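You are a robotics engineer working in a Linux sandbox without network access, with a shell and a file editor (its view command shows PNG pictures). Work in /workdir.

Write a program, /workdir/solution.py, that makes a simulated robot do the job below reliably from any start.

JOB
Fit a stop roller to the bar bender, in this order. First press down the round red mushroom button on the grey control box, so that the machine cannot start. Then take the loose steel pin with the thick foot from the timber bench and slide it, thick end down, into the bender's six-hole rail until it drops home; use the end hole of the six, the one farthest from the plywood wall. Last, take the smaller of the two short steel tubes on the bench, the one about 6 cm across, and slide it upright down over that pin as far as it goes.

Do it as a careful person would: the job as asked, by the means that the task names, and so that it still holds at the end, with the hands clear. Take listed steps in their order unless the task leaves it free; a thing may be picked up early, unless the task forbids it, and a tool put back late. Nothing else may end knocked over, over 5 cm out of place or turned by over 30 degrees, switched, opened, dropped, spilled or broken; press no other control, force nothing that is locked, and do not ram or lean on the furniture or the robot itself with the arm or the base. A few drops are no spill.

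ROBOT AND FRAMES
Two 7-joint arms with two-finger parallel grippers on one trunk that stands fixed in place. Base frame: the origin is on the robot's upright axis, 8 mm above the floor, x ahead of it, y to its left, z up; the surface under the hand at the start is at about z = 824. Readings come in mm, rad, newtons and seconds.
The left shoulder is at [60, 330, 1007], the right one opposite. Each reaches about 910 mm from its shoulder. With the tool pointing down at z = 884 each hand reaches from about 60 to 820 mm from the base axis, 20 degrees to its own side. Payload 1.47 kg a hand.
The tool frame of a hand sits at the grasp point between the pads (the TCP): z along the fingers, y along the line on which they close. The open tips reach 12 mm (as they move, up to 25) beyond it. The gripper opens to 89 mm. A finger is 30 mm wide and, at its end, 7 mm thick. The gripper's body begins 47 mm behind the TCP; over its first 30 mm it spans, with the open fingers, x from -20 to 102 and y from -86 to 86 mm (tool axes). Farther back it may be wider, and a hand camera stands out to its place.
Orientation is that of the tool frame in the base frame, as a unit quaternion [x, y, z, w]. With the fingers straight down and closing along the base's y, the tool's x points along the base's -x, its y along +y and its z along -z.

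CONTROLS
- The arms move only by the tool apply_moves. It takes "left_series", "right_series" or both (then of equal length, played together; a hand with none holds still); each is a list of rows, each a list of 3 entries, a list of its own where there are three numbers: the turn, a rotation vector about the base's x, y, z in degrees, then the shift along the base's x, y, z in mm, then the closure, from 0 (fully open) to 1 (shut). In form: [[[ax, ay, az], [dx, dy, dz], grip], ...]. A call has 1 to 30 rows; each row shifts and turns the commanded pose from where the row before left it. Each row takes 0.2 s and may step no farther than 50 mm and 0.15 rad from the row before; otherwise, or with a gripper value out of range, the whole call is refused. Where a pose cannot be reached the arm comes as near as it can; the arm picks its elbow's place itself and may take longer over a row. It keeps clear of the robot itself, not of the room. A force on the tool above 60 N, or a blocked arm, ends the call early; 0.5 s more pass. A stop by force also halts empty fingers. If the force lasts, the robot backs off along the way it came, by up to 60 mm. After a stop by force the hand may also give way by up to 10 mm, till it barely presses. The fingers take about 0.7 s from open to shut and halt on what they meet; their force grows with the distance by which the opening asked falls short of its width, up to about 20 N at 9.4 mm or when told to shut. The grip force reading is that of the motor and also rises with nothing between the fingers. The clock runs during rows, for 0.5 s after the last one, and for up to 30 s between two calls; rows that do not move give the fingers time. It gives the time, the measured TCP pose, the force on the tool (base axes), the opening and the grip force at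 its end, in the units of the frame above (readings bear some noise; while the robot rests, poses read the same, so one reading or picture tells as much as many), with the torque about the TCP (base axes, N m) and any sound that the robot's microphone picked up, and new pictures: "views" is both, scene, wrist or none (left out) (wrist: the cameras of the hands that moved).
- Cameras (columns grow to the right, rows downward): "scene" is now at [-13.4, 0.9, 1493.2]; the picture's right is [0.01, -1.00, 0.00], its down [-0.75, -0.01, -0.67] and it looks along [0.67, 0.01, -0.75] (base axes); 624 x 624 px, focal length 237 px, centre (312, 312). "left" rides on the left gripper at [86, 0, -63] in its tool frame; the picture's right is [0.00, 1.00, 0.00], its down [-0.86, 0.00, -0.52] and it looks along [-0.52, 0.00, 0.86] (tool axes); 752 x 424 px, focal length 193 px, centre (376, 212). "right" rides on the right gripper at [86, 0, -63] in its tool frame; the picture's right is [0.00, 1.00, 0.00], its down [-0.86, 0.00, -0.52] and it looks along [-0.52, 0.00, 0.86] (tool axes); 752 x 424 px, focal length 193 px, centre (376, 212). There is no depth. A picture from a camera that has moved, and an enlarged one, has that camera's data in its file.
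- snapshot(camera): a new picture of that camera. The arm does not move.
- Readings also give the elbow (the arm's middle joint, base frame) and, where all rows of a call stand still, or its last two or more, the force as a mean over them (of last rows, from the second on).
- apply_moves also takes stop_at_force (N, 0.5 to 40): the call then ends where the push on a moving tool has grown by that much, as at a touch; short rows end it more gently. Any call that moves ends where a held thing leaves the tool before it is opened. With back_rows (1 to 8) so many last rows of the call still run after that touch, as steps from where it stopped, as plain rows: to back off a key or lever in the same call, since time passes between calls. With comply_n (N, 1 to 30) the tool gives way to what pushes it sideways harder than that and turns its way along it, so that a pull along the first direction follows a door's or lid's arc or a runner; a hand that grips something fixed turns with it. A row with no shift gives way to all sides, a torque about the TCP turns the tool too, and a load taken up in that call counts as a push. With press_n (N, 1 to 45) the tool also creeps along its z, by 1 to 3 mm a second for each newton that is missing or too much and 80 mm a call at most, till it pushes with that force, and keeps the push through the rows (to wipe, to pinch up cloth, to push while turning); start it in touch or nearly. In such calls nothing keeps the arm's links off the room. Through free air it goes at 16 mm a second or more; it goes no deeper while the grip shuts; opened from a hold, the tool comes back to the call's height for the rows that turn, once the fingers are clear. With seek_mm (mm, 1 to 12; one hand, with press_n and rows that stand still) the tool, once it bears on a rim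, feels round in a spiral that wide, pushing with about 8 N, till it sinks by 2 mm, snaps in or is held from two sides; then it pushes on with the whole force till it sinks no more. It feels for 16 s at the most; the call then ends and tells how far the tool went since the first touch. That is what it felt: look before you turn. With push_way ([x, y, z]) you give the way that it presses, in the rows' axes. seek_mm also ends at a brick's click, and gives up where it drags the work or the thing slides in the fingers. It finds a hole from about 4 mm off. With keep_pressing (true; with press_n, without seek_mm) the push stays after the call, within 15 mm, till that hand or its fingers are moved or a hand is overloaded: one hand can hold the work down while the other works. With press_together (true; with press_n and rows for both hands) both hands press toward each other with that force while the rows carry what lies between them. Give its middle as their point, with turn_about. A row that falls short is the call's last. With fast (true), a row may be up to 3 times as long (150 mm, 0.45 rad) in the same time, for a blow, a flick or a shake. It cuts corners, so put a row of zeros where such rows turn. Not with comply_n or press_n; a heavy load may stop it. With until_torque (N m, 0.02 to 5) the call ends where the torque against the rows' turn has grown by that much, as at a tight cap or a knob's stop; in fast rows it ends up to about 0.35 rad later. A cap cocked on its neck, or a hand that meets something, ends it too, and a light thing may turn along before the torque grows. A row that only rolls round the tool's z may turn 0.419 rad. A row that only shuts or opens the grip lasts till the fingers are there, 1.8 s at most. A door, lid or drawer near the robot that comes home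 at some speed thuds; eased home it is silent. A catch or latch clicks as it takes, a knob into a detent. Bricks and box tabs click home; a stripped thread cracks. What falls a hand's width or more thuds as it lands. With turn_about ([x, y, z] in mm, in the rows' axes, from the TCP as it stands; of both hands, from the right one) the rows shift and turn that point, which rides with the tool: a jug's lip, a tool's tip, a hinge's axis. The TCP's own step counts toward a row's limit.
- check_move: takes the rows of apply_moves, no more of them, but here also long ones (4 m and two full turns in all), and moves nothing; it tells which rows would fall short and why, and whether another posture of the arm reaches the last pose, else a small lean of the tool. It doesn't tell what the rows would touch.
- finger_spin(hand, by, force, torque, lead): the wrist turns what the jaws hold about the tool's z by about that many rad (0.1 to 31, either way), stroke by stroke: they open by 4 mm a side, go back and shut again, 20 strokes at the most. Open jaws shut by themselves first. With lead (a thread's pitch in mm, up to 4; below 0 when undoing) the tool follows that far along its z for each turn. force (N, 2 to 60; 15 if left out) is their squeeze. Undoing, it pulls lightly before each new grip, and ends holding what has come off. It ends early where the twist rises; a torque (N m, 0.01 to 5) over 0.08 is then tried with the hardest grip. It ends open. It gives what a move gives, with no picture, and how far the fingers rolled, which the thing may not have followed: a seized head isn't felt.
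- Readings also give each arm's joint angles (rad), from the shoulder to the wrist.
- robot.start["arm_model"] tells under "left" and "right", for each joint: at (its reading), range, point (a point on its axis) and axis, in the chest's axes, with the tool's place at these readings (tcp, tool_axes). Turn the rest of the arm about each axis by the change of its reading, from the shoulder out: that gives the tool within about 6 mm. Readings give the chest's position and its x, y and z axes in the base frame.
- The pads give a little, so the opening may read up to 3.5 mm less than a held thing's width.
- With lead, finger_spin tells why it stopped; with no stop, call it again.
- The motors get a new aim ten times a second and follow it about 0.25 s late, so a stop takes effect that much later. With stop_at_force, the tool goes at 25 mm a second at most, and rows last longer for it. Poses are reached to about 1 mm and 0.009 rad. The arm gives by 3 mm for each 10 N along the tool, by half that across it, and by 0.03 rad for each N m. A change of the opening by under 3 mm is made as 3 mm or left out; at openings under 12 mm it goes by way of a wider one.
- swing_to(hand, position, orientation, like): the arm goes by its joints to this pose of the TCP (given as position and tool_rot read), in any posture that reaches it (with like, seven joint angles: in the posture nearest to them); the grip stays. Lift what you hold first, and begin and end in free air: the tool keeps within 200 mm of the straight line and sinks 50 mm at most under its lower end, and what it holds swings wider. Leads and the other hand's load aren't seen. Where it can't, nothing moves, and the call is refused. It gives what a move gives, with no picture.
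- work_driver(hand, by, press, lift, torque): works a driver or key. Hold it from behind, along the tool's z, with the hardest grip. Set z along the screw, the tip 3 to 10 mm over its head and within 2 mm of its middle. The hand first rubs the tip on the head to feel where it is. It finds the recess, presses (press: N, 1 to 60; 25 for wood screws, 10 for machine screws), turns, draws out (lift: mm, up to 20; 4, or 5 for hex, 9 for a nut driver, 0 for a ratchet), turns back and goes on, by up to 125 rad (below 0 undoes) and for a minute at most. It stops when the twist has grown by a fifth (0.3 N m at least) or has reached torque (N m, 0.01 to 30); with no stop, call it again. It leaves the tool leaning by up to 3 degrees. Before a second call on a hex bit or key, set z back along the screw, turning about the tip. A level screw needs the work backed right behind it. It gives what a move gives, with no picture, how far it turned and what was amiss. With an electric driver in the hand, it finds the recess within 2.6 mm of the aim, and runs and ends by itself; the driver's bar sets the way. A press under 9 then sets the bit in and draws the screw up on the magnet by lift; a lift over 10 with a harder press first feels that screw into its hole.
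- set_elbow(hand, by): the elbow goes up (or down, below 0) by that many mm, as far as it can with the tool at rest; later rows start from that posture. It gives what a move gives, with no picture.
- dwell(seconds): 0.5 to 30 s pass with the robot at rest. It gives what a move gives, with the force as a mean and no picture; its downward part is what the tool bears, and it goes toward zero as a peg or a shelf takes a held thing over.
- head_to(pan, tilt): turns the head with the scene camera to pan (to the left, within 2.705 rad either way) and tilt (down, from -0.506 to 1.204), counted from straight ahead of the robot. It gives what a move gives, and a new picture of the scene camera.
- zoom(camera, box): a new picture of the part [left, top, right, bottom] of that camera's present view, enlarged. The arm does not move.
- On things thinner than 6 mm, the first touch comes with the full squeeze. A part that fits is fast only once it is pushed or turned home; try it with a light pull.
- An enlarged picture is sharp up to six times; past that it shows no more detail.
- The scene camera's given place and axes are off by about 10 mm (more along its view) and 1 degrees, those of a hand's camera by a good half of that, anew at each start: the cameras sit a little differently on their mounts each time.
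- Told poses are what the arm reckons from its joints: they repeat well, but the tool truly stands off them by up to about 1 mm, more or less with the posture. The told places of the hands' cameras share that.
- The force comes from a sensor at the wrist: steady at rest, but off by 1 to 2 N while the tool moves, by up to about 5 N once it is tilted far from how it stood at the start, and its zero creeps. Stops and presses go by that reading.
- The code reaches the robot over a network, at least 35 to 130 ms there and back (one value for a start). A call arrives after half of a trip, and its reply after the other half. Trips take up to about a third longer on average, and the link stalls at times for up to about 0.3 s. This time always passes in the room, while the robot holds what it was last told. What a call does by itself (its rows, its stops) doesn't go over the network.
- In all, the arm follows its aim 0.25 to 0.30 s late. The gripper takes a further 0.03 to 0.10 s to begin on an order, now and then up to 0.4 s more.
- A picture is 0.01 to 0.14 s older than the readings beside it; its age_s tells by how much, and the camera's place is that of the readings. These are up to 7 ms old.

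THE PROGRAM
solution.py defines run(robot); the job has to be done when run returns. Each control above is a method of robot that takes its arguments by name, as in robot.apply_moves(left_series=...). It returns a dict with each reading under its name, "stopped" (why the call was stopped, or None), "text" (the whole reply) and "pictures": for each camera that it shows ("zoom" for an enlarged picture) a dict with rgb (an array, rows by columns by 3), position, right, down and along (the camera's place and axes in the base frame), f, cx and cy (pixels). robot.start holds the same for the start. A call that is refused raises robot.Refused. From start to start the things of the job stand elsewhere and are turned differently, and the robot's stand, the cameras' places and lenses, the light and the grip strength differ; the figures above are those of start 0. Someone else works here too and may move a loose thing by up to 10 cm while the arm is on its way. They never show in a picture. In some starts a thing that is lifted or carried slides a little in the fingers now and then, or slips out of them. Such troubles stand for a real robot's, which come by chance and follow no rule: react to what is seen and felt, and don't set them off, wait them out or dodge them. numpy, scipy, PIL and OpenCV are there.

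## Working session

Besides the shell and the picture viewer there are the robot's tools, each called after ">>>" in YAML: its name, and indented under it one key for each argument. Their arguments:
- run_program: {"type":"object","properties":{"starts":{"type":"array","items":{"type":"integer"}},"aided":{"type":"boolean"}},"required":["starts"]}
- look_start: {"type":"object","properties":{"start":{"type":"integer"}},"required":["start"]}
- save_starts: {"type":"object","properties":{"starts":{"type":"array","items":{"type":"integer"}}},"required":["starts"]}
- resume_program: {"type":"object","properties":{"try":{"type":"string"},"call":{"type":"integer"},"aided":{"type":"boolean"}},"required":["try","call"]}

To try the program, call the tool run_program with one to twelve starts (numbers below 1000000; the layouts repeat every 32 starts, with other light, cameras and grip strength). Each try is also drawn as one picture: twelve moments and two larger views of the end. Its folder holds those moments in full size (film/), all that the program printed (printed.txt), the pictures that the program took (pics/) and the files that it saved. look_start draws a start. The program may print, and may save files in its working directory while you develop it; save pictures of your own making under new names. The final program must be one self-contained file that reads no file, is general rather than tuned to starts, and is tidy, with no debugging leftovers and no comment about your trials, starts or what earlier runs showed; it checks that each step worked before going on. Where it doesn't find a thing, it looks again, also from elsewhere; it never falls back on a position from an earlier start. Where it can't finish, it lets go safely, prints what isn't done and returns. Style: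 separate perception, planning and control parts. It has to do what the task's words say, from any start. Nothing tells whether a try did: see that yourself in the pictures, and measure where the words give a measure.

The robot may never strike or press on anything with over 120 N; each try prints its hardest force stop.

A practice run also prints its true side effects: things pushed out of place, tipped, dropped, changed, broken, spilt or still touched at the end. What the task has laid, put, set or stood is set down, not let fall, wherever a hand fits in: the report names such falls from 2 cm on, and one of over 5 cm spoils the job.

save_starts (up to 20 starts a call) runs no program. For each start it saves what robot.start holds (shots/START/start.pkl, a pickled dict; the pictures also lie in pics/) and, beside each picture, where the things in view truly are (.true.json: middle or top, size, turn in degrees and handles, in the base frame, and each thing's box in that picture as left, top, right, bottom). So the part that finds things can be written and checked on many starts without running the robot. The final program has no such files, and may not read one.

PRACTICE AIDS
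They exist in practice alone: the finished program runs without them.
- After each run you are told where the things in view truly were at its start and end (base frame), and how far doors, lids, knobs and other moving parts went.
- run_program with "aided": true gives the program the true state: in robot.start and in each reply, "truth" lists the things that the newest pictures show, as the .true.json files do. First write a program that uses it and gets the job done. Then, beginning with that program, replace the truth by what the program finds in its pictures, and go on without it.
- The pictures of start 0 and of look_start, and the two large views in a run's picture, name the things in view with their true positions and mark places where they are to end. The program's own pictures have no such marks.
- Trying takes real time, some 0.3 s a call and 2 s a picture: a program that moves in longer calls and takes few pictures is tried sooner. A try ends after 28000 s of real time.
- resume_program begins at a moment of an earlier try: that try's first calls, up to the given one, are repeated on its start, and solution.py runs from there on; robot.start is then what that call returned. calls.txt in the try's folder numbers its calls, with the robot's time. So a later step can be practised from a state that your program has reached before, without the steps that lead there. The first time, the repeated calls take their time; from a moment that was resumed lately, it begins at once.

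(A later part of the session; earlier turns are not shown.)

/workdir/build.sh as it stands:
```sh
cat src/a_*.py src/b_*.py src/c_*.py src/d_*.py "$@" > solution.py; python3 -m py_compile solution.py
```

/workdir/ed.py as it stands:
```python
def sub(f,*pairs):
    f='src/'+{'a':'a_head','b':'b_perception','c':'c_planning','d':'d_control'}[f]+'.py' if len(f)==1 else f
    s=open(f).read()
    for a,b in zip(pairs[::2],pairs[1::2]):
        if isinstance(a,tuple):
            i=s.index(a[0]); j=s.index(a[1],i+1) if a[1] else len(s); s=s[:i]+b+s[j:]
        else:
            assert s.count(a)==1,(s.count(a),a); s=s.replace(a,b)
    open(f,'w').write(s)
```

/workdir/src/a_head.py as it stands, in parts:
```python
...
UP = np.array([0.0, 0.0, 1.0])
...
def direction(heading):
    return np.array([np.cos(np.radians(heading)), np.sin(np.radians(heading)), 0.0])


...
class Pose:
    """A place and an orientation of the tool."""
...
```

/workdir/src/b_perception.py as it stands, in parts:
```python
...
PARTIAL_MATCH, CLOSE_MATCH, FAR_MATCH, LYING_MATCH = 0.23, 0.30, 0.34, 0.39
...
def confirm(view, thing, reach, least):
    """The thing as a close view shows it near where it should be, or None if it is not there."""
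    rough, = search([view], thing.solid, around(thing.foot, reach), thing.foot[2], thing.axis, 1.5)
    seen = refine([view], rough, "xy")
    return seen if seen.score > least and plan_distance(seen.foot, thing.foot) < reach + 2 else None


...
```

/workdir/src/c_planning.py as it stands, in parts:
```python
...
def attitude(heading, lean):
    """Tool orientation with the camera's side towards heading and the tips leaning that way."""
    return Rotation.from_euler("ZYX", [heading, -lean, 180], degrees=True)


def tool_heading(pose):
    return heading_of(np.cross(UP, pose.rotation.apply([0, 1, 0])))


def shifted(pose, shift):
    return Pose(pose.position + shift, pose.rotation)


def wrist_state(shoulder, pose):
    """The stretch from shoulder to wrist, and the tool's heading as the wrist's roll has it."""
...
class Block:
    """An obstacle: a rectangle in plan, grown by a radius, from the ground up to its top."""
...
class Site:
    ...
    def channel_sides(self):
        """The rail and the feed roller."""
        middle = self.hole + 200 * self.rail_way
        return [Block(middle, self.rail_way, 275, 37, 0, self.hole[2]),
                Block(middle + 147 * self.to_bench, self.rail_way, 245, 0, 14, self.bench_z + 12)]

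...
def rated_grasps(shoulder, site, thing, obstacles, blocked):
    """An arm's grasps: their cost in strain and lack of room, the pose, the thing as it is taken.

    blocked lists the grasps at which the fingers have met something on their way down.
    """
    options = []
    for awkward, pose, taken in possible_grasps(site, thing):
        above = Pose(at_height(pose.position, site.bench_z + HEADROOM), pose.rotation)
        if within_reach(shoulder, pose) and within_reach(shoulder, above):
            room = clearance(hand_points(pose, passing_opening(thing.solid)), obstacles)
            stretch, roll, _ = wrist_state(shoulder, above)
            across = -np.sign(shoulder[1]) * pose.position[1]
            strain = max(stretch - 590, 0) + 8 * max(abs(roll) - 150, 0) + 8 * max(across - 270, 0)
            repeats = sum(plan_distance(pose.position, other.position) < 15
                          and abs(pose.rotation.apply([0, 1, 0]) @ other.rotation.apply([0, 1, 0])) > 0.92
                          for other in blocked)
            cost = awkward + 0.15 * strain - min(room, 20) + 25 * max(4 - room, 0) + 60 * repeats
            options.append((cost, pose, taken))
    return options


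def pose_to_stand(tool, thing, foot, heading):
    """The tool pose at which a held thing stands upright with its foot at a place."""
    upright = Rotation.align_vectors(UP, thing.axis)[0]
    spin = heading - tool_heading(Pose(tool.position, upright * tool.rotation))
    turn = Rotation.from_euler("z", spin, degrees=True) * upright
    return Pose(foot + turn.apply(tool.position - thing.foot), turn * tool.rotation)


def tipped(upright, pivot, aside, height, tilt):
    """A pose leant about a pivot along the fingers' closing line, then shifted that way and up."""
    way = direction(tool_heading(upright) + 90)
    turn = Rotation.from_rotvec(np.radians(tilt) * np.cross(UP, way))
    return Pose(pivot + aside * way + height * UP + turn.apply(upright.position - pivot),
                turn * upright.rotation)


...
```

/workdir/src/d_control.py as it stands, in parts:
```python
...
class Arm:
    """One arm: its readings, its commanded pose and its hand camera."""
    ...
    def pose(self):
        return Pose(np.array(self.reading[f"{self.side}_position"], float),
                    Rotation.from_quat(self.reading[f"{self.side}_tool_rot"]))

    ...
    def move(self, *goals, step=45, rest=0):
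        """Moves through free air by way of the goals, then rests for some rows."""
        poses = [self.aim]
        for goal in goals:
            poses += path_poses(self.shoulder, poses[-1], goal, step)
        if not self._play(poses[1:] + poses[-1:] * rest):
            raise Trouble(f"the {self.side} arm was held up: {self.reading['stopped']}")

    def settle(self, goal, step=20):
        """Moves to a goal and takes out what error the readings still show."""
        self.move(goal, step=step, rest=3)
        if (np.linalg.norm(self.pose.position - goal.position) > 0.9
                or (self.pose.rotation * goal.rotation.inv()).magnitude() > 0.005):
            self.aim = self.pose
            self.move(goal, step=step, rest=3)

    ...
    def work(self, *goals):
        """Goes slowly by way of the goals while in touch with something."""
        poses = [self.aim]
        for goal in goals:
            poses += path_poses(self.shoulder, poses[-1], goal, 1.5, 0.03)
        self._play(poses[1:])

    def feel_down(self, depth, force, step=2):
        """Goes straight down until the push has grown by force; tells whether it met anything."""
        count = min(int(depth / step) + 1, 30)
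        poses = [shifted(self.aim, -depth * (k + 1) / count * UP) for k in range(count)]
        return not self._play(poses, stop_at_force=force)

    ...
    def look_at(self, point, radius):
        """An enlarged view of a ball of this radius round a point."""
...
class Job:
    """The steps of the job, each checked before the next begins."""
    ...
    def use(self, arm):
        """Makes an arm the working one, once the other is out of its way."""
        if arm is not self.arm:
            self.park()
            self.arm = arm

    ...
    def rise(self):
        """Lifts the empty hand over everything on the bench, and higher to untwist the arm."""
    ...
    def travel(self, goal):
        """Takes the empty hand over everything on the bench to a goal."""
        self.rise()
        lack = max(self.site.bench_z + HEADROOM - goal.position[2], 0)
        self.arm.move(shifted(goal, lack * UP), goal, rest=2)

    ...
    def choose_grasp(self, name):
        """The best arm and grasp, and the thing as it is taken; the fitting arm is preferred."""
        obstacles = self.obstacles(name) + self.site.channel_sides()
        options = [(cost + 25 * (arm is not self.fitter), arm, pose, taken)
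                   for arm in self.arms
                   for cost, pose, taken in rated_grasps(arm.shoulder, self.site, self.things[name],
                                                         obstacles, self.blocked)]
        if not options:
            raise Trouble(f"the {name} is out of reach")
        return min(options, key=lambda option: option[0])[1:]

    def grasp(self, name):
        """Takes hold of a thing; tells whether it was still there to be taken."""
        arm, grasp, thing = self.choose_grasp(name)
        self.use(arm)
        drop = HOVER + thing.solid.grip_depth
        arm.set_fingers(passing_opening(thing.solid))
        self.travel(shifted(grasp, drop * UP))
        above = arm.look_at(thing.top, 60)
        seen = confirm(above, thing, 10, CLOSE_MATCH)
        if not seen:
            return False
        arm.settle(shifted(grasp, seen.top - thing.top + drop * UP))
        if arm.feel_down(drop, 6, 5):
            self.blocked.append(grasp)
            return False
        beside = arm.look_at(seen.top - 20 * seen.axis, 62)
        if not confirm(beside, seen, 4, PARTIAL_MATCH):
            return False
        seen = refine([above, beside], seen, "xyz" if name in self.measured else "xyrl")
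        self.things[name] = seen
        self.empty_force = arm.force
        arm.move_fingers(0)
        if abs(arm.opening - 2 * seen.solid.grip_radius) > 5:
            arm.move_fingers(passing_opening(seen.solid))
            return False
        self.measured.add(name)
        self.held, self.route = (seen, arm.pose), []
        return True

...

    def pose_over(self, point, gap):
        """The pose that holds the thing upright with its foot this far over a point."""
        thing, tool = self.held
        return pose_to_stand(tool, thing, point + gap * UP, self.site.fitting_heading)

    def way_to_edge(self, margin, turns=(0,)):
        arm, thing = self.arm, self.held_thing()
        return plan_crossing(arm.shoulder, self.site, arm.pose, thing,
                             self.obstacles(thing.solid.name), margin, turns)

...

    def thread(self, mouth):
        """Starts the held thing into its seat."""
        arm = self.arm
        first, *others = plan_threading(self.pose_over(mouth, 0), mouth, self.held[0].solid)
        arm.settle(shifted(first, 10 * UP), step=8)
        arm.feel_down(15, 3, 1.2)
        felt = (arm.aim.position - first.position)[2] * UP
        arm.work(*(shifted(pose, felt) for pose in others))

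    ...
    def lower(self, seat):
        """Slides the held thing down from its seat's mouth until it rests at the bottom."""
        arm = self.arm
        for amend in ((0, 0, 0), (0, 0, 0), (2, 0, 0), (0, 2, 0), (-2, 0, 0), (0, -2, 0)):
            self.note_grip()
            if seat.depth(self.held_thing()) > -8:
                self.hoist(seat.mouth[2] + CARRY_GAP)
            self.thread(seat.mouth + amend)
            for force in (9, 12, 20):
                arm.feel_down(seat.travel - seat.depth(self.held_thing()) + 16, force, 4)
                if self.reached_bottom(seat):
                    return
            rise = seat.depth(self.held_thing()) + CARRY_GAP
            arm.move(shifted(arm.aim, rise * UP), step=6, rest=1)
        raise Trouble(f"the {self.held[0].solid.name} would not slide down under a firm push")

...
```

```bash
cd /workdir && cat > exp9.py <<'EOF'

def run(robot):
    robot.start.setdefault('arm_model',{s:{'point':[[60,330*g,0]]} for s,g in (('left',1),('right',-1))})
    arm=Arm(robot,'left'); arm.closure=1
    def show(tag):
        r=robot.snapshot(camera='left')
        print(tag,arm.pose.position,arm.force,*[(t['centre'],t['yaw'],t['tilt']) for t in r['truth'] if t['name'][:5] in ('spare','small')],str(arm.reading['stopped'])[:20])
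    t=arm.pose; mouth=np.array([653.3,-49.5,918.5]); show('start')
    h=tool_heading(Pose(0,t.rotation)); way=direction(h+90)
    back=Rotation.from_rotvec(-np.radians(9)*np.cross(UP,way))
    up=Pose(mouth+back.apply(t.position-4*way-mouth),back*t.rotation)
    def P(aside,z,tilt,spin):
        p=tipped(up,mouth,aside,z,tilt); s=Rotation.from_euler('z',spin,degrees=True); return Pose(mouth+s.apply(p.position-mouth),s*p.rotation)
    arm.work(P(4,-2.5,9,0),P(-5,-3,9,0)); show('hook')
    for k,tilt in enumerate((6,4,3,2,1,0)):
        arm.work(P(-5,-3.5,tilt,40*(k%2)),P(-5,-3.5,tilt,40*((k+1)%2))); show(tilt)
    arm.move(shifted(arm.aim,30*UP)); robot.head_to(pan=2.5,tilt=0)
EOF
sh build.sh devwrap.py exp9.py
```

```text
(no output)
```

>>> resume_program:
  try: "041_start19"
  call: 137
  aided: true

```text
start 19: the program ran to its end; ended at 369 s after 23 calls; force stops 0; side effects: bush is still touched; picture: runs/043_start19/film.png
truly, at the start (base frame, mm): emergency stop middle [387.0, -669.0, 941.0], slid to 0.0 (shut 0.0, open 8.0); spare stop pin middle [303.0, -319.0, 890.0], turned -163.0 degrees; first pin rail hole top [654.0, -49.0, 798.0], turned -38.0 degrees; small roller bush middle [417.0, -391.0, 861.0], turned 53.0 degrees; mains isolator middle [498.0, -528.0, 927.0], turned to 0.0 degrees (shut 0.0, open 90.0); bend angle dial middle [442.0, -598.0, 927.0], turned to 50.0 degrees (shut 0.0, open 100.0); return key middle [336.0, -628.0, 922.0], slid to -0.0 (shut 0.0, open 5.0)
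truly, at the end (base frame, mm): emergency stop middle [387.0, -669.0, 933.0], slid to 8.0 (shut 0.0, open 8.0); spare stop pin middle [654.0, -48.0, 858.0], turned -164.0 degrees; first pin rail hole top [654.0, -49.0, 798.0], turned -38.0 degrees; small roller bush middle [648.0, -50.0, 975.0], turned 39.0 degrees; large open stirrup leg middle [660.0, 173.0, 890.0], turned to 0.0 degrees (shut 0.0, open 50.0); large open stirrup leg middle [660.0, 174.0, 878.0], turned to 0.0 degrees (shut 0.0, open 50.0); rusty large open stirrup leg middle [659.0, 172.0, 866.0], turned to 0.0 degrees (shut 0.0, open 50.0); large open stirrup leg middle [660.0, 174.0, 854.0], turned to -0.0 degrees (shut 0.0, open 50.0); return key middle [336.0, -628.0, 922.0], slid to -0.0 (shut 0.0, open 5.0); medium roller bush middle [917.0, -30.0, 876.0], turned -38.0 degrees; thin feed roller middle [720.0, -287.0, 827.0], turned to 0.0 degrees (shut 0.0, open 360.0); short bending pin middle [917.0, -30.0, 854.0], turned -38.0 degrees; large open stirrup inner bend middle [937.0, 24.0, 891.0], turned to 0.0 degrees (shut 0.0, open 50.0); bend angle dial middle [442.0, -598.0, 927.0], turned to 50.0 degrees (shut 0.0, open 100.0); lump of scale middle [671.0, 202.0, 787.0], turned 92.0 degrees; tape measure middle [246.0, -749.0, 862.0], turned -18.0 degrees
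truly, parts that move: emergency stop slides from 0 (shut) to 8 (open) mm: 0 at the start, 0 to 8 on the way, 8 at the end; mains isolator turns from 0 (shut) to 90 (open) degrees: 0 at the start, 0 to 0 on the way, 0 at the end; bend angle dial turns from 0 (shut) to 100 (open) degrees: 50 at the start, 50 to 50 on the way, 50 at the end; return key slides from 0 (shut) to 5 (open) mm: -0 at the start, -0 to -0 on the way, -0 at the end; thick straight bar outer bend turns from 0 (shut) to 50 (open) degrees: 0 at the start, 0 to 0 on the way, 0 at the end; thick straight bar middle bend turns from 0 (shut) to 50 (open) degrees: 0 at the start, 0 to 0 on the way, 0 at the end; thick straight bar inner bend turns from 0 (shut) to 50 (open) degrees: 0 at the start, 0 to 0 on the way, 0 at the end; large open stirrup leg turns from 0 (shut) to 50 (open) degrees: 0 at the start, 0 to 0 on the way, 0 at the end
start [663.6 -49.  960. ] [ 0.2  0.4 -6.2] ([653.0, -49.0, 858.0], -163.0, 0) ([661.0, -48.0, 948.0], 38.0, 9) stopped in row 11 (l
hook [657.7 -48.4 960.4] [ 7.6 -0.9 -1.9] ([652.0, -49.0, 859.0], -163.0, 1) ([656.0, -48.0, 948.0], 39.0, 8) None
6 [655.  -46.3 960.2] [2.9 2.9 0.9] ([652.0, -49.0, 859.0], -125.0, 1) ([654.0, -46.0, 948.0], 78.0, 6) None
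4 [653.6 -48.8 961. ] [ 4.6 -0.4 -0.1] ([652.0, -49.0, 859.0], -164.0, 2) ([653.0, -48.0, 949.0], 39.0, 4) None
3 [653.6 -48.2 960.6] [3.7 2.4 0.2] ([652.0, -49.0, 859.0], -124.0, 1) ([653.0, -48.0, 949.0], 78.0, 3) None
2 [652.2 -48.9 960.8] [ 4.7 -0.3  0.3] ([652.0, -49.0, 859.0], -164.0, 2) ([652.0, -48.0, 949.0], 39.0, 2) None
1 [653.  -49.4 960.3] [1.8 4.5 1.4] ([652.0, -49.0, 859.0], -124.0, 0) ([653.0, -49.0, 949.0], 78.0, 1) None
0 [650.5 -49.4 960.7] [5.4 0.4 0.3] ([652.0, -49.0, 859.0], -164.0, 2) ([651.0, -48.0, 949.0], 39.0, 1) None
```

```bash
cd /workdir && python3 - <<'EOF'
from ed import sub
sub('exp9.py',("    arm.work(P(4,-2.5","    arm.move(shifted(arm.aim,30"),
'''    for spin in (3,6,9,12,15,18,21,25):
        arm.move(shifted(arm.aim,12*UP),P(4,4,9,spin),step=8)
        arm.work(P(4,-2.5,9,spin),P(-5,-2,9,spin),P(-5,-2,-3,spin),P(-3,-5,-1,spin),P(0,-8,0,spin)); show(spin)
        if arm.pose.position[2]<957: break
''')
EOF
sh build.sh devwrap.py exp9.py
```

```text
(no output)
```

>>> resume_program:
  try: "041_start19"
  call: 137
  aided: true

```text
start 19: the program ran to its end; ended at 395 s after 35 calls; force stops 0; side effects: bush is still touched; picture: runs/044_start19/film.png
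truly, at the start (base frame, mm): emergency stop middle [387.0, -669.0, 941.0], slid to 0.0 (shut 0.0, open 8.0); spare stop pin middle [303.0, -319.0, 890.0], turned -163.0 degrees; first pin rail hole top [654.0, -49.0, 798.0], turned -38.0 degrees; small roller bush middle [417.0, -391.0, 861.0], turned 53.0 degrees; mains isolator middle [498.0, -528.0, 927.0], turned to 0.0 degrees (shut 0.0, open 90.0); bend angle dial middle [442.0, -598.0, 927.0], turned to 50.0 degrees (shut 0.0, open 100.0); return key middle [336.0, -628.0, 922.0], slid to -0.0 (shut 0.0, open 5.0)
truly, at the end (base frame, mm): emergency stop middle [387.0, -669.0, 933.0], slid to 8.0 (shut 0.0, open 8.0); spare stop pin middle [654.0, -48.0, 858.0], turned -139.0 degrees; first pin rail hole top [654.0, -49.0, 798.0], turned -38.0 degrees; small roller bush middle [653.0, -50.0, 973.0], turned 64.0 degrees; large open stirrup leg middle [660.0, 173.0, 890.0], turned to 0.0 degrees (shut 0.0, open 50.0); large open stirrup leg middle [660.0, 174.0, 878.0], turned to 0.0 degrees (shut 0.0, open 50.0); rusty large open stirrup leg middle [659.0, 172.0, 866.0], turned to 0.0 degrees (shut 0.0, open 50.0); large open stirrup leg middle [660.0, 174.0, 854.0], turned to -0.0 degrees (shut 0.0, open 50.0); return key middle [336.0, -628.0, 922.0], slid to -0.0 (shut 0.0, open 5.0); medium roller bush middle [917.0, -30.0, 876.0], turned -38.0 degrees; thin feed roller middle [720.0, -287.0, 827.0], turned to 0.0 degrees (shut 0.0, open 360.0); short bending pin middle [917.0, -30.0, 854.0], turned -38.0 degrees; lump of scale middle [644.0, 183.0, 789.0], turned 114.0 degrees; large open stirrup inner bend middle [937.0, 24.0, 891.0], turned to 0.0 degrees (shut 0.0, open 50.0); bend angle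 dial middle [442.0, -598.0, 927.0], turned to 50.0 degrees (shut 0.0, open 100.0); tape measure middle [246.0, -749.0, 862.0], turned -18.0 degrees
truly, parts that move: emergency stop slides from 0 (shut) to 8 (open) mm: 0 at the start, 0 to 8 on the way, 8 at the end; mains isolator turns from 0 (shut) to 90 (open) degrees: 0 at the start, 0 to 0 on the way, 0 at the end; bend angle dial turns from 0 (shut) to 100 (open) degrees: 50 at the start, 50 to 50 on the way, 50 at the end; return key slides from 0 (shut) to 5 (open) mm: -0 at the start, -0 to -0 on the way, -0 at the end; large open stirrup leg turns from 0 (shut) to 50 (open) degrees: 0 at the start, 0 to 0 on the way, 0 at the end; large open stirrup leg turns from 0 (shut) to 50 (open) degrees: 0 at the start, 0 to 0 on the way, 0 at the end; rusty large open stirrup leg turns from 0 (shut) to 50 (open) degrees: 0 at the start, 0 to 0 on the way, 0 at the end; large open stirrup leg turns from 0 (shut) to 50 (open) degrees: -0 at the start, -0 to -0 on the way, -0 at the end
start [663.6 -49.  960. ] [ 0.2  0.4 -6.2] ([653.0, -49.0, 858.0], -163.0, 0) ([661.0, -48.0, 948.0], 38.0, 9) stopped in row 11 (l
3 [651.1 -50.9 960.8] [-4.1  2.4  7. ] ([655.0, -48.0, 858.0], -161.0, 0) ([651.0, -50.0, 949.0], 41.0, 0) None
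6 [650.8 -51.5 960.4] [-3.1  0.6  6.1] ([655.0, -48.0, 858.0], -158.0, 0) ([651.0, -51.0, 949.0], 44.0, 0) None
9 [651.2 -51.8 960.3] [-2.7  0.   6.5] ([655.0, -48.0, 858.0], -155.0, 0) ([651.0, -51.0, 949.0], 47.0, 1) None
12 [650.4 -52.  960.1] [-4.4  1.6  7.2] ([655.0, -48.0, 858.0], -152.0, 0) ([651.0, -51.0, 949.0], 50.0, 1) None
15 [650.7 -52.1 959.9] [-5.3  0.8  7.3] ([655.0, -48.0, 858.0], -149.0, 0) ([651.0, -51.0, 949.0], 54.0, 0) None
18 [650.4 -52.7 959.7] [-5.1  0.7  6.6] ([655.0, -48.0, 858.0], -146.0, 0) ([651.0, -52.0, 949.0], 56.0, 1) None
21 [650.8 -52.3 959.7] [-4.6  0.2  7.5] ([655.0, -48.0, 858.0], -142.0, 0) ([651.0, -51.0, 949.0], 59.0, 1) None
25 [651.  -52.3 959. ] [-4.3 -0.9  6.2] ([654.0, -48.0, 858.0], -139.0, 0) ([651.0, -51.0, 949.0], 64.0, 1) None
```

```bash
cd /workdir && python3 - <<'EOF'
from ed import sub
sub('exp9.py',("    for spin in","    arm.move(shifted(arm.aim,30"),
'''    last=0
    for spin in (5,10,15,20,25,30):
        arm.move(shifted(arm.aim,20*UP),P(4,14,9,last),step=8,rest=1); arm.move(P(4,14,9,spin),rest=1); arm.move(P(4,3,9,spin),step=5); last=spin
        arm.work(P(4,-2.5,9,spin),P(-5,-2,9,spin),P(-5,-2,-3,spin),P(-3,-5,-1,spin),P(0,-8,0,spin)); show(spin)
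        if arm.pose.position[2]<957: break
''')
EOF
sh build.sh devwrap.py exp9.py
```

```text
(no output)
```

>>> resume_program:
  try: "041_start19"
  call: 137
  aided: true

```text
start 19: the program ran to its end; ended at 391 s after 39 calls; force stops 0; side effects: bush is still touched; picture: runs/045_start19/film.png
truly, at the start (base frame, mm): emergency stop middle [387.0, -669.0, 941.0], slid to 0.0 (shut 0.0, open 8.0); spare stop pin middle [303.0, -319.0, 890.0], turned -163.0 degrees; first pin rail hole top [654.0, -49.0, 798.0], turned -38.0 degrees; small roller bush middle [417.0, -391.0, 861.0], turned 53.0 degrees; mains isolator middle [498.0, -528.0, 927.0], turned to 0.0 degrees (shut 0.0, open 90.0); bend angle dial middle [442.0, -598.0, 927.0], turned to 50.0 degrees (shut 0.0, open 100.0); return key middle [336.0, -628.0, 922.0], slid to -0.0 (shut 0.0, open 5.0)
truly, at the end (base frame, mm): emergency stop middle [387.0, -669.0, 933.0], slid to 8.0 (shut 0.0, open 8.0); spare stop pin middle [655.0, -48.0, 858.0], turned -134.0 degrees; first pin rail hole top [654.0, -49.0, 798.0], turned -38.0 degrees; small roller bush middle [654.0, -49.0, 974.0], turned 69.0 degrees; large open stirrup leg middle [660.0, 173.0, 890.0], turned to 0.0 degrees (shut 0.0, open 50.0); large open stirrup leg middle [660.0, 174.0, 878.0], turned to 0.0 degrees (shut 0.0, open 50.0); rusty large open stirrup leg middle [659.0, 172.0, 866.0], turned to 0.0 degrees (shut 0.0, open 50.0); large open stirrup leg middle [660.0, 174.0, 854.0], turned to -0.0 degrees (shut 0.0, open 50.0); return key middle [336.0, -628.0, 922.0], slid to -0.0 (shut 0.0, open 5.0); medium roller bush middle [917.0, -30.0, 876.0], turned -38.0 degrees;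 thin feed roller middle [720.0, -287.0, 827.0], turned to 0.0 degrees (shut 0.0, open 360.0); short bending pin middle [917.0, -30.0, 854.0], turned -38.0 degrees; large open stirrup inner bend middle [937.0, 24.0, 891.0], turned to 0.0 degrees (shut 0.0, open 50.0); bend angle dial middle [442.0, -598.0, 927.0], turned to 50.0 degrees (shut 0.0, open 100.0); tape measure middle [246.0, -749.0, 862.0], turned -18.0 degrees; lump of scale middle [684.0, 233.0, 788.0], turned 57.0 degrees
truly, parts that move: emergency stop slides from 0 (shut) to 8 (open) mm: 0 at the start, 0 to 8 on the way, 8 at the end; mains isolator turns from 0 (shut) to 90 (open) degrees: 0 at the start, 0 to 0 on the way, 0 at the end; bend angle dial turns from 0 (shut) to 100 (open) degrees: 50 at the start, 50 to 50 on the way, 50 at the end; return key slides from 0 (shut) to 5 (open) mm: -0 at the start, -0 to -0 on the way, -0 at the end; large open stirrup leg turns from 0 (shut) to 50 (open) degrees: 0 at the start, 0 to 0 on the way, 0 at the end; large open stirrup leg turns from 0 (shut) to 50 (open) degrees: 0 at the start, 0 to 0 on the way, 0 at the end; rusty large open stirrup leg turns from 0 (shut) to 50 (open) degrees: 0 at the start, 0 to 0 on the way, 0 at the end; large open stirrup leg turns from 0 (shut) to 50 (open) degrees: -0 at the start, -0 to -0 on the way, -0 at the end
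start [663.6 -49.  960. ] [ 0.2  0.4 -6.2] ([653.0, -49.0, 858.0], -163.0, 0) ([661.0, -48.0, 948.0], 38.0, 9) stopped in row 11 (l
5 [651.8 -50.5 960.6] [-2.8  1.6  6.4] ([655.0, -48.0, 858.0], -159.0, 0) ([652.0, -50.0, 949.0], 43.0, 0) None
10 [651.9 -50.8 960.5] [-2.7  2.2  5.7] ([655.0, -48.0, 858.0], -154.0, 0) ([652.0, -50.0, 949.0], 48.0, 0) None
15 [650.5 -52.  960.3] [-3.3  1.2  6.7] ([654.0, -48.0, 858.0], -149.0, 0) ([651.0, -51.0, 949.0], 53.0, 0) None
20 [652.  -51.1 960.2] [-4.1  0.4  6.7] ([655.0, -48.0, 858.0], -144.0, 0) ([652.0, -50.0, 949.0], 58.0, 0) None
25 [651.8 -50.8 960.2] [-1.7  1.8  4.8] ([655.0, -48.0, 858.0], -139.0, 0) ([652.0, -50.0, 949.0], 63.0, 0) None
30 [651.2 -52.1 960.2] [-2.6  1.4  5.2] ([655.0, -48.0, 858.0], -134.0, 0) ([651.0, -51.0, 949.0], 68.0, 1) None
```

```bash
cd /workdir && sed -i 's/for spin in (5,10,15,20,25,30):/for spin in (7,16,27,40,56,33,3,-42,-4,45):/' exp9.py && sh build.sh devwrap.py exp9.py
```

```text
(no output)
```

>>> resume_program:
  try: "041_start19"
  call: 137
  aided: true

```text
start 19: the program ran to its end; ended at 450 s after 63 calls; force stops 0; side effects: bush is still touched; picture: runs/046_start19/film.png
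truly, at the start (base frame, mm): emergency stop middle [387.0, -669.0, 941.0], slid to 0.0 (shut 0.0, open 8.0); spare stop pin middle [303.0, -319.0, 890.0], turned -163.0 degrees; first pin rail hole top [654.0, -49.0, 798.0], turned -38.0 degrees; small roller bush middle [417.0, -391.0, 861.0], turned 53.0 degrees; mains isolator middle [498.0, -528.0, 927.0], turned to 0.0 degrees (shut 0.0, open 90.0); bend angle dial middle [442.0, -598.0, 927.0], turned to 50.0 degrees (shut 0.0, open 100.0); return key middle [336.0, -628.0, 922.0], slid to -0.0 (shut 0.0, open 5.0)
truly, at the end (base frame, mm): emergency stop middle [387.0, -669.0, 933.0], slid to 8.0 (shut 0.0, open 8.0); spare stop pin middle [655.0, -48.0, 858.0], turned -153.0 degrees; first pin rail hole top [654.0, -49.0, 798.0], turned -38.0 degrees; small roller bush middle [631.0, -33.0, 971.0], turned 102.0 degrees; large open stirrup leg middle [660.0, 173.0, 890.0], turned to 0.0 degrees (shut 0.0, open 50.0); large open stirrup leg middle [660.0, 174.0, 878.0], turned to 0.0 degrees (shut 0.0, open 50.0); rusty large open stirrup leg middle [659.0, 172.0, 866.0], turned to 0.0 degrees (shut 0.0, open 50.0); large open stirrup leg middle [660.0, 174.0, 854.0], turned to -0.0 degrees (shut 0.0, open 50.0); return key middle [336.0, -628.0, 922.0], slid to -0.0 (shut 0.0, open 5.0); lump of scale middle [629.0, 154.0, 787.0], turned 118.0 degrees; lump of scale middle [644.0, 183.0, 789.0], turned 114.0 degrees; medium roller bush middle [917.0, -30.0, 876.0], turned -38.0 degrees; lump of scale middle [671.0, 202.0, 787.0], turned 92.0 degrees; thin feed roller middle [720.0, -287.0, 827.0], turned to 0.0 degrees (shut 0.0, open 360.0); bend angle dial middle [442.0, -598.0, 927.0], turned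 to 50.0 degrees (shut 0.0, open 100.0); lump of scale middle [684.0, 233.0, 788.0], turned 57.0 degrees
truly, parts that move: emergency stop slides from 0 (shut) to 8 (open) mm: 0 at the start, 0 to 8 on the way, 8 at the end; mains isolator turns from 0 (shut) to 90 (open) degrees: 0 at the start, 0 to 0 on the way, 0 at the end; bend angle dial turns from 0 (shut) to 100 (open) degrees: 50 at the start, 50 to 50 on the way, 50 at the end; return key slides from 0 (shut) to 5 (open) mm: -0 at the start, -0 to -0 on the way, -0 at the end; large open stirrup leg turns from 0 (shut) to 50 (open) degrees: 0 at the start, 0 to 0 on the way, 0 at the end; large open stirrup leg turns from 0 (shut) to 50 (open) degrees: 0 at the start, 0 to 0 on the way, 0 at the end; rusty large open stirrup leg turns from 0 (shut) to 50 (open) degrees: 0 at the start, 0 to 0 on the way, 0 at the end; large open stirrup leg turns from 0 (shut) to 50 (open) degrees: -0 at the start, -0 to -0 on the way, -0 at the end
start [663.6 -49.  960. ] [ 0.2  0.4 -6.2] ([653.0, -49.0, 858.0], -163.0, 0) ([661.0, -48.0, 948.0], 38.0, 9) stopped in row 11 (l
7 [652.8 -51.  960.6] [-0.8 -1.1  5.4] ([655.0, -48.0, 858.0], -157.0, 0) ([653.0, -50.0, 949.0], 45.0, 0) None
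16 [651.4 -51.2 960.3] [-3.3 -1.1  6.2] ([655.0, -48.0, 858.0], -157.0, 0) ([651.0, -50.0, 949.0], 54.0, 0) None
27 [651.5 -50.4 960.6] [-1.8  1.8  6.6] ([654.0, -48.0, 858.0], -152.0, 0) ([652.0, -50.0, 949.0], 65.0, 0) None
40 [651.8 -51.8 960.3] [-3.4 -1.1  6. ] ([655.0, -48.0, 858.0], -153.0, 0) ([652.0, -51.0, 949.0], 78.0, 0) None
56 [652.4 -52.2 960.1] [-1.3 -3.4  4.9] ([655.0, -48.0, 858.0], -153.0, 0) ([653.0, -51.0, 949.0], 94.0, 0) None
33 [652.3 -51.2 960.3] [-2.6 -1.1  5.3] ([655.0, -48.0, 858.0], -153.0, 0) ([653.0, -50.0, 949.0], 71.0, 0) None
3 [651.6 -50.5 960.1] [-5.   0.4  6.5] ([655.0, -48.0, 858.0], -153.0, 0) ([652.0, -50.0, 949.0], 41.0, 0) None
-42 [630.9 -35.3 959.6] [-3.4  2.5 10.4] ([655.0, -48.0, 858.0], -153.0, 0) ([631.0, -35.0, 948.0], 14.0, 1) None
-4 [629.2 -35.3 959. ] [-4.2  1.3  9.7] ([655.0, -48.0, 858.0], -153.0, 0) ([630.0, -35.0, 948.0], 52.0, 3) None
45 [627.7 -38.8 958.2] [-5.4 -0.9  9.5] ([655.0, -48.0, 858.0], -153.0, 0) ([628.0, -38.0, 947.0], 101.0, 7) None
```

```bash
cd /workdir && python3 - <<'EOF'
from ed import sub
sub('d',
'''    def settle(self, goal, step=20):''',
'''    def is_at(self, goal):
        return (np.linalg.norm(self.pose.position - goal.position) < 5
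                and (self.pose.rotation * goal.rotation.inv()).magnitude() < 0.04)

    def settle(self, goal, step=20):''',
('''        self.travel(shifted(grasp, drop * UP))''','''        beside = arm.look_at'''),
'''        self.travel(shifted(grasp, drop * UP))
        if not arm.is_at(shifted(grasp, drop * UP)):
            self.blocked.append(grasp)
            return False
        above = arm.look_at(thing.top, 60)
        seen = confirm(above, thing, 10, CLOSE_MATCH)
        if not seen:
            return False
        grasp = shifted(grasp, seen.top - thing.top)
        arm.settle(shifted(grasp, drop * UP))
        if arm.feel_down(drop, 6, 5) or not arm.is_at(grasp):
            self.blocked.append(grasp)
            return False
''',
'''        obstacles = self.obstacles(name) + self.site.channel_sides()
''',
'''        bases = [Block(arm.shoulder, direction(0), 0, 0, 95, arm.shoulder[2] + 60)
                 for arm in self.arms]
        obstacles = self.obstacles(name) + self.site.channel_sides() + bases
''',
('''    def pose_over(''','''    def way_to_edge'''),
'''    def pose_over(self, point, gap, turn=0):
        """The pose that holds the thing upright with its foot this far over a point."""
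        thing, tool = self.held
        return pose_to_stand(tool, thing, point + gap * UP, self.site.fitting_heading + turn)

''',
"    def thread(self, mouth):","    def thread(self, mouth, turn):",
"self.pose_over(mouth, 0), mouth,","self.pose_over(mouth, 0, turn), mouth,",
"        for amend in ((0, 0, 0), (0, 0, 0), (2, 0, 0), (0, 2, 0), (-2, 0, 0), (0, -2, 0)):",
"        for dx, dy, turn in ((0, 0, 0), (0, 0, 5), (2, 0, -5), (0, 2, 0), (-2, 0, 5), (0, -2, -5)):",
"self.thread(seat.mouth + amend)","self.thread(seat.mouth + (dx, dy, 0), turn)")
sub('c',"blocked lists the grasps at which the fingers have met something on their way down.","blocked lists the grasps that a hand has tried and could not get to.")
EOF
cat > exp10.py <<'EOF'

def run(robot):
    job=Job(robot); job.arm=job.arms[0]; job.use(job.arms[1]); arm=job.arm
    for roll in (0,-50,-100,-150):
        arm.move(Pose(np.array([400.,-330,1100]),attitude(roll,25))); job.rise(); o=[]
        for x in range(380,90,-30):
            g=Pose(np.array([x,-330,880.]),attitude(roll,25)); rows=[]; a=arm.aim
            for p in (shifted(g,130*UP),g):
                rows.append([(p.rotation*a.rotation.inv()).as_rotvec(degrees=True).tolist(),(p.position-a.position).tolist(),0]); a=p
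            t=robot.check_move(right_series=rows)['text']
            st=wrist_state(arm.shoulder,g); o.append(f"{x}:{st[0]:.0f}/{st[1]:.0f}")
            if 'short' in t or 'out of' in t: o.append(t[:200].replace('\n',' ')); break
        print(roll,*o)
    print(t[:200]); robot.head_to(pan=2.5,tilt=0)
EOF
sh build.sh devwrap.py exp10.py
```

```text
(no output)
```

>>> run_program:
  starts: [0]
  aided: true

```text
start 0: the program ran to its end; ended at 31 s after 35 calls; force stops 0; side effects: none; picture: runs/047_start0/film.png
truly, at the start (base frame, mm): emergency stop middle [709.0, -284.0, 934.0], slid to 0.0 (shut 0.0, open 8.0); spare stop pin middle [473.0, -70.0, 883.0], turned -52.0 degrees; first pin rail hole top [491.0, 355.0, 792.0], turned 4.0 degrees; small roller bush middle [349.0, -87.0, 852.0], turned -23.0 degrees
truly, at the end (base frame, mm): emergency stop middle [709.0, -284.0, 934.0], slid to 0.0 (shut 0.0, open 8.0); spare stop pin middle [473.0, -70.0, 883.0], turned -52.0 degrees; small roller bush middle [349.0, -87.0, 852.0], turned -23.0 degrees; return key middle [644.0, -288.0, 916.0], slid to -0.0 (shut 0.0, open 5.0); large open stirrup leg middle [346.0, 524.0, 883.0], turned to 0.0 degrees (shut 0.0, open 50.0); large open stirrup leg middle [346.0, 525.0, 871.0], turned to 0.0 degrees (shut 0.0, open 50.0); rusty large open stirrup leg middle [347.0, 522.0, 859.0], turned to 0.0 degrees (shut 0.0, open 50.0); large open stirrup leg middle [346.0, 525.0, 847.0], turned to -0.0 degrees (shut 0.0, open 50.0); tape measure middle [659.0, -437.0, 855.0], turned 24.0 degrees; bend angle dial middle [703.0, -194.0, 920.0], turned to 50.0 degrees (shut 0.0, open 100.0); lump of scale middle [328.0, 616.0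, 781.0], turned 5.0 degrees; lump of scale middle [324.0, 584.0, 781.0], turned 99.0 degrees; mains isolator middle [697.0, -104.0, 920.0], turned to 0.0 degrees (shut 0.0, open 90.0); lump of scale middle [335.0, 553.0, 781.0], turned 134.0 degrees; lump of scale middle [328.0, 521.0, 782.0], turned 156.0 degrees; lump of scale middle [337.0, 488.0, 781.0], turned -20.0 degrees
truly, parts that move: emergency stop slides from 0 (shut) to 8 (open) mm: 0 at the start, 0 to 0 on the way, 0 at the end; large open stirrup leg turns from 0 (shut) to 50 (open) degrees: 0 at the start, 0 to 0 on the way, 0 at the end; large open stirrup leg turns from 0 (shut) to 50 (open) degrees: 0 at the start, 0 to 0 on the way, 0 at the end; rusty large open stirrup leg turns from 0 (shut) to 50 (open) degrees: 0 at the start, 0 to 0 on the way, 0 at the end; large open stirrup leg turns from 0 (shut) to 50 (open) degrees: -0 at the start, -0 to -0 on the way, -0 at the end; return key slides from 0 (shut) to 5 (open) mm: -0 at the start, -0 to -0 on the way, -0 at the end; bend angle dial turns from 0 (shut) to 100 (open) degrees: 50 at the start, 50 to 50 on the way, 50 at the end; mains isolator turns from 0 (shut) to 90 (open) degrees: 0 at the start, 0 to 0 on the way, 0 at the end
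0 380:160/-0 350:133/-0 320:108/-0 290:86/-0 right hand would fall short: row 2 (row 2: joint 2, 4 at its end (1 is at the shoulder); short by 20.0 mm and 0.0 rad; another posture of the arm reaches the last pose)
-50 380:208/-68 350:182/-70 320:158/-73 290:137/-76 260:119/-81 230:106/-88 200:100/-98 right hand would fall short: row 2 (row 2: the arm would meet the robot's body; short by 115.0 mm and 0.0 rad; no clear posture reaches the last pose from here; it does with the tool turned by [-0.157
-100 380:299/-117 350:273/-118 320:248/-120 290:224/-123 260:202/-125 230:181/-129 200:164/-133 170:150/-139 right hand would fall short: row 1, 2 (row 1: the arm would meet the robot's body; short by 16.0 mm and 0.0 rad; no clear posture reaches the last pose from here)
-150 380:366/-157 350:338/-158 320:311/-158 290:284/-159 260:258/-160 230:233/-161 200:210/-163 170:188/-165 right hand would fall short: row 2 (row 2: the arm would meet the robot's body; short by 69.0 mm and 0.0 rad; no clear posture reaches the last pose from here; it does with the tool turned by [-0.122,
right hand would fall short: row 2 (row 2: the arm would meet the robot's body; short by 69.0 mm and 0.0 rad; no clear posture reaches the last pose from here; it does with the tool turned by [-0.122,
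```

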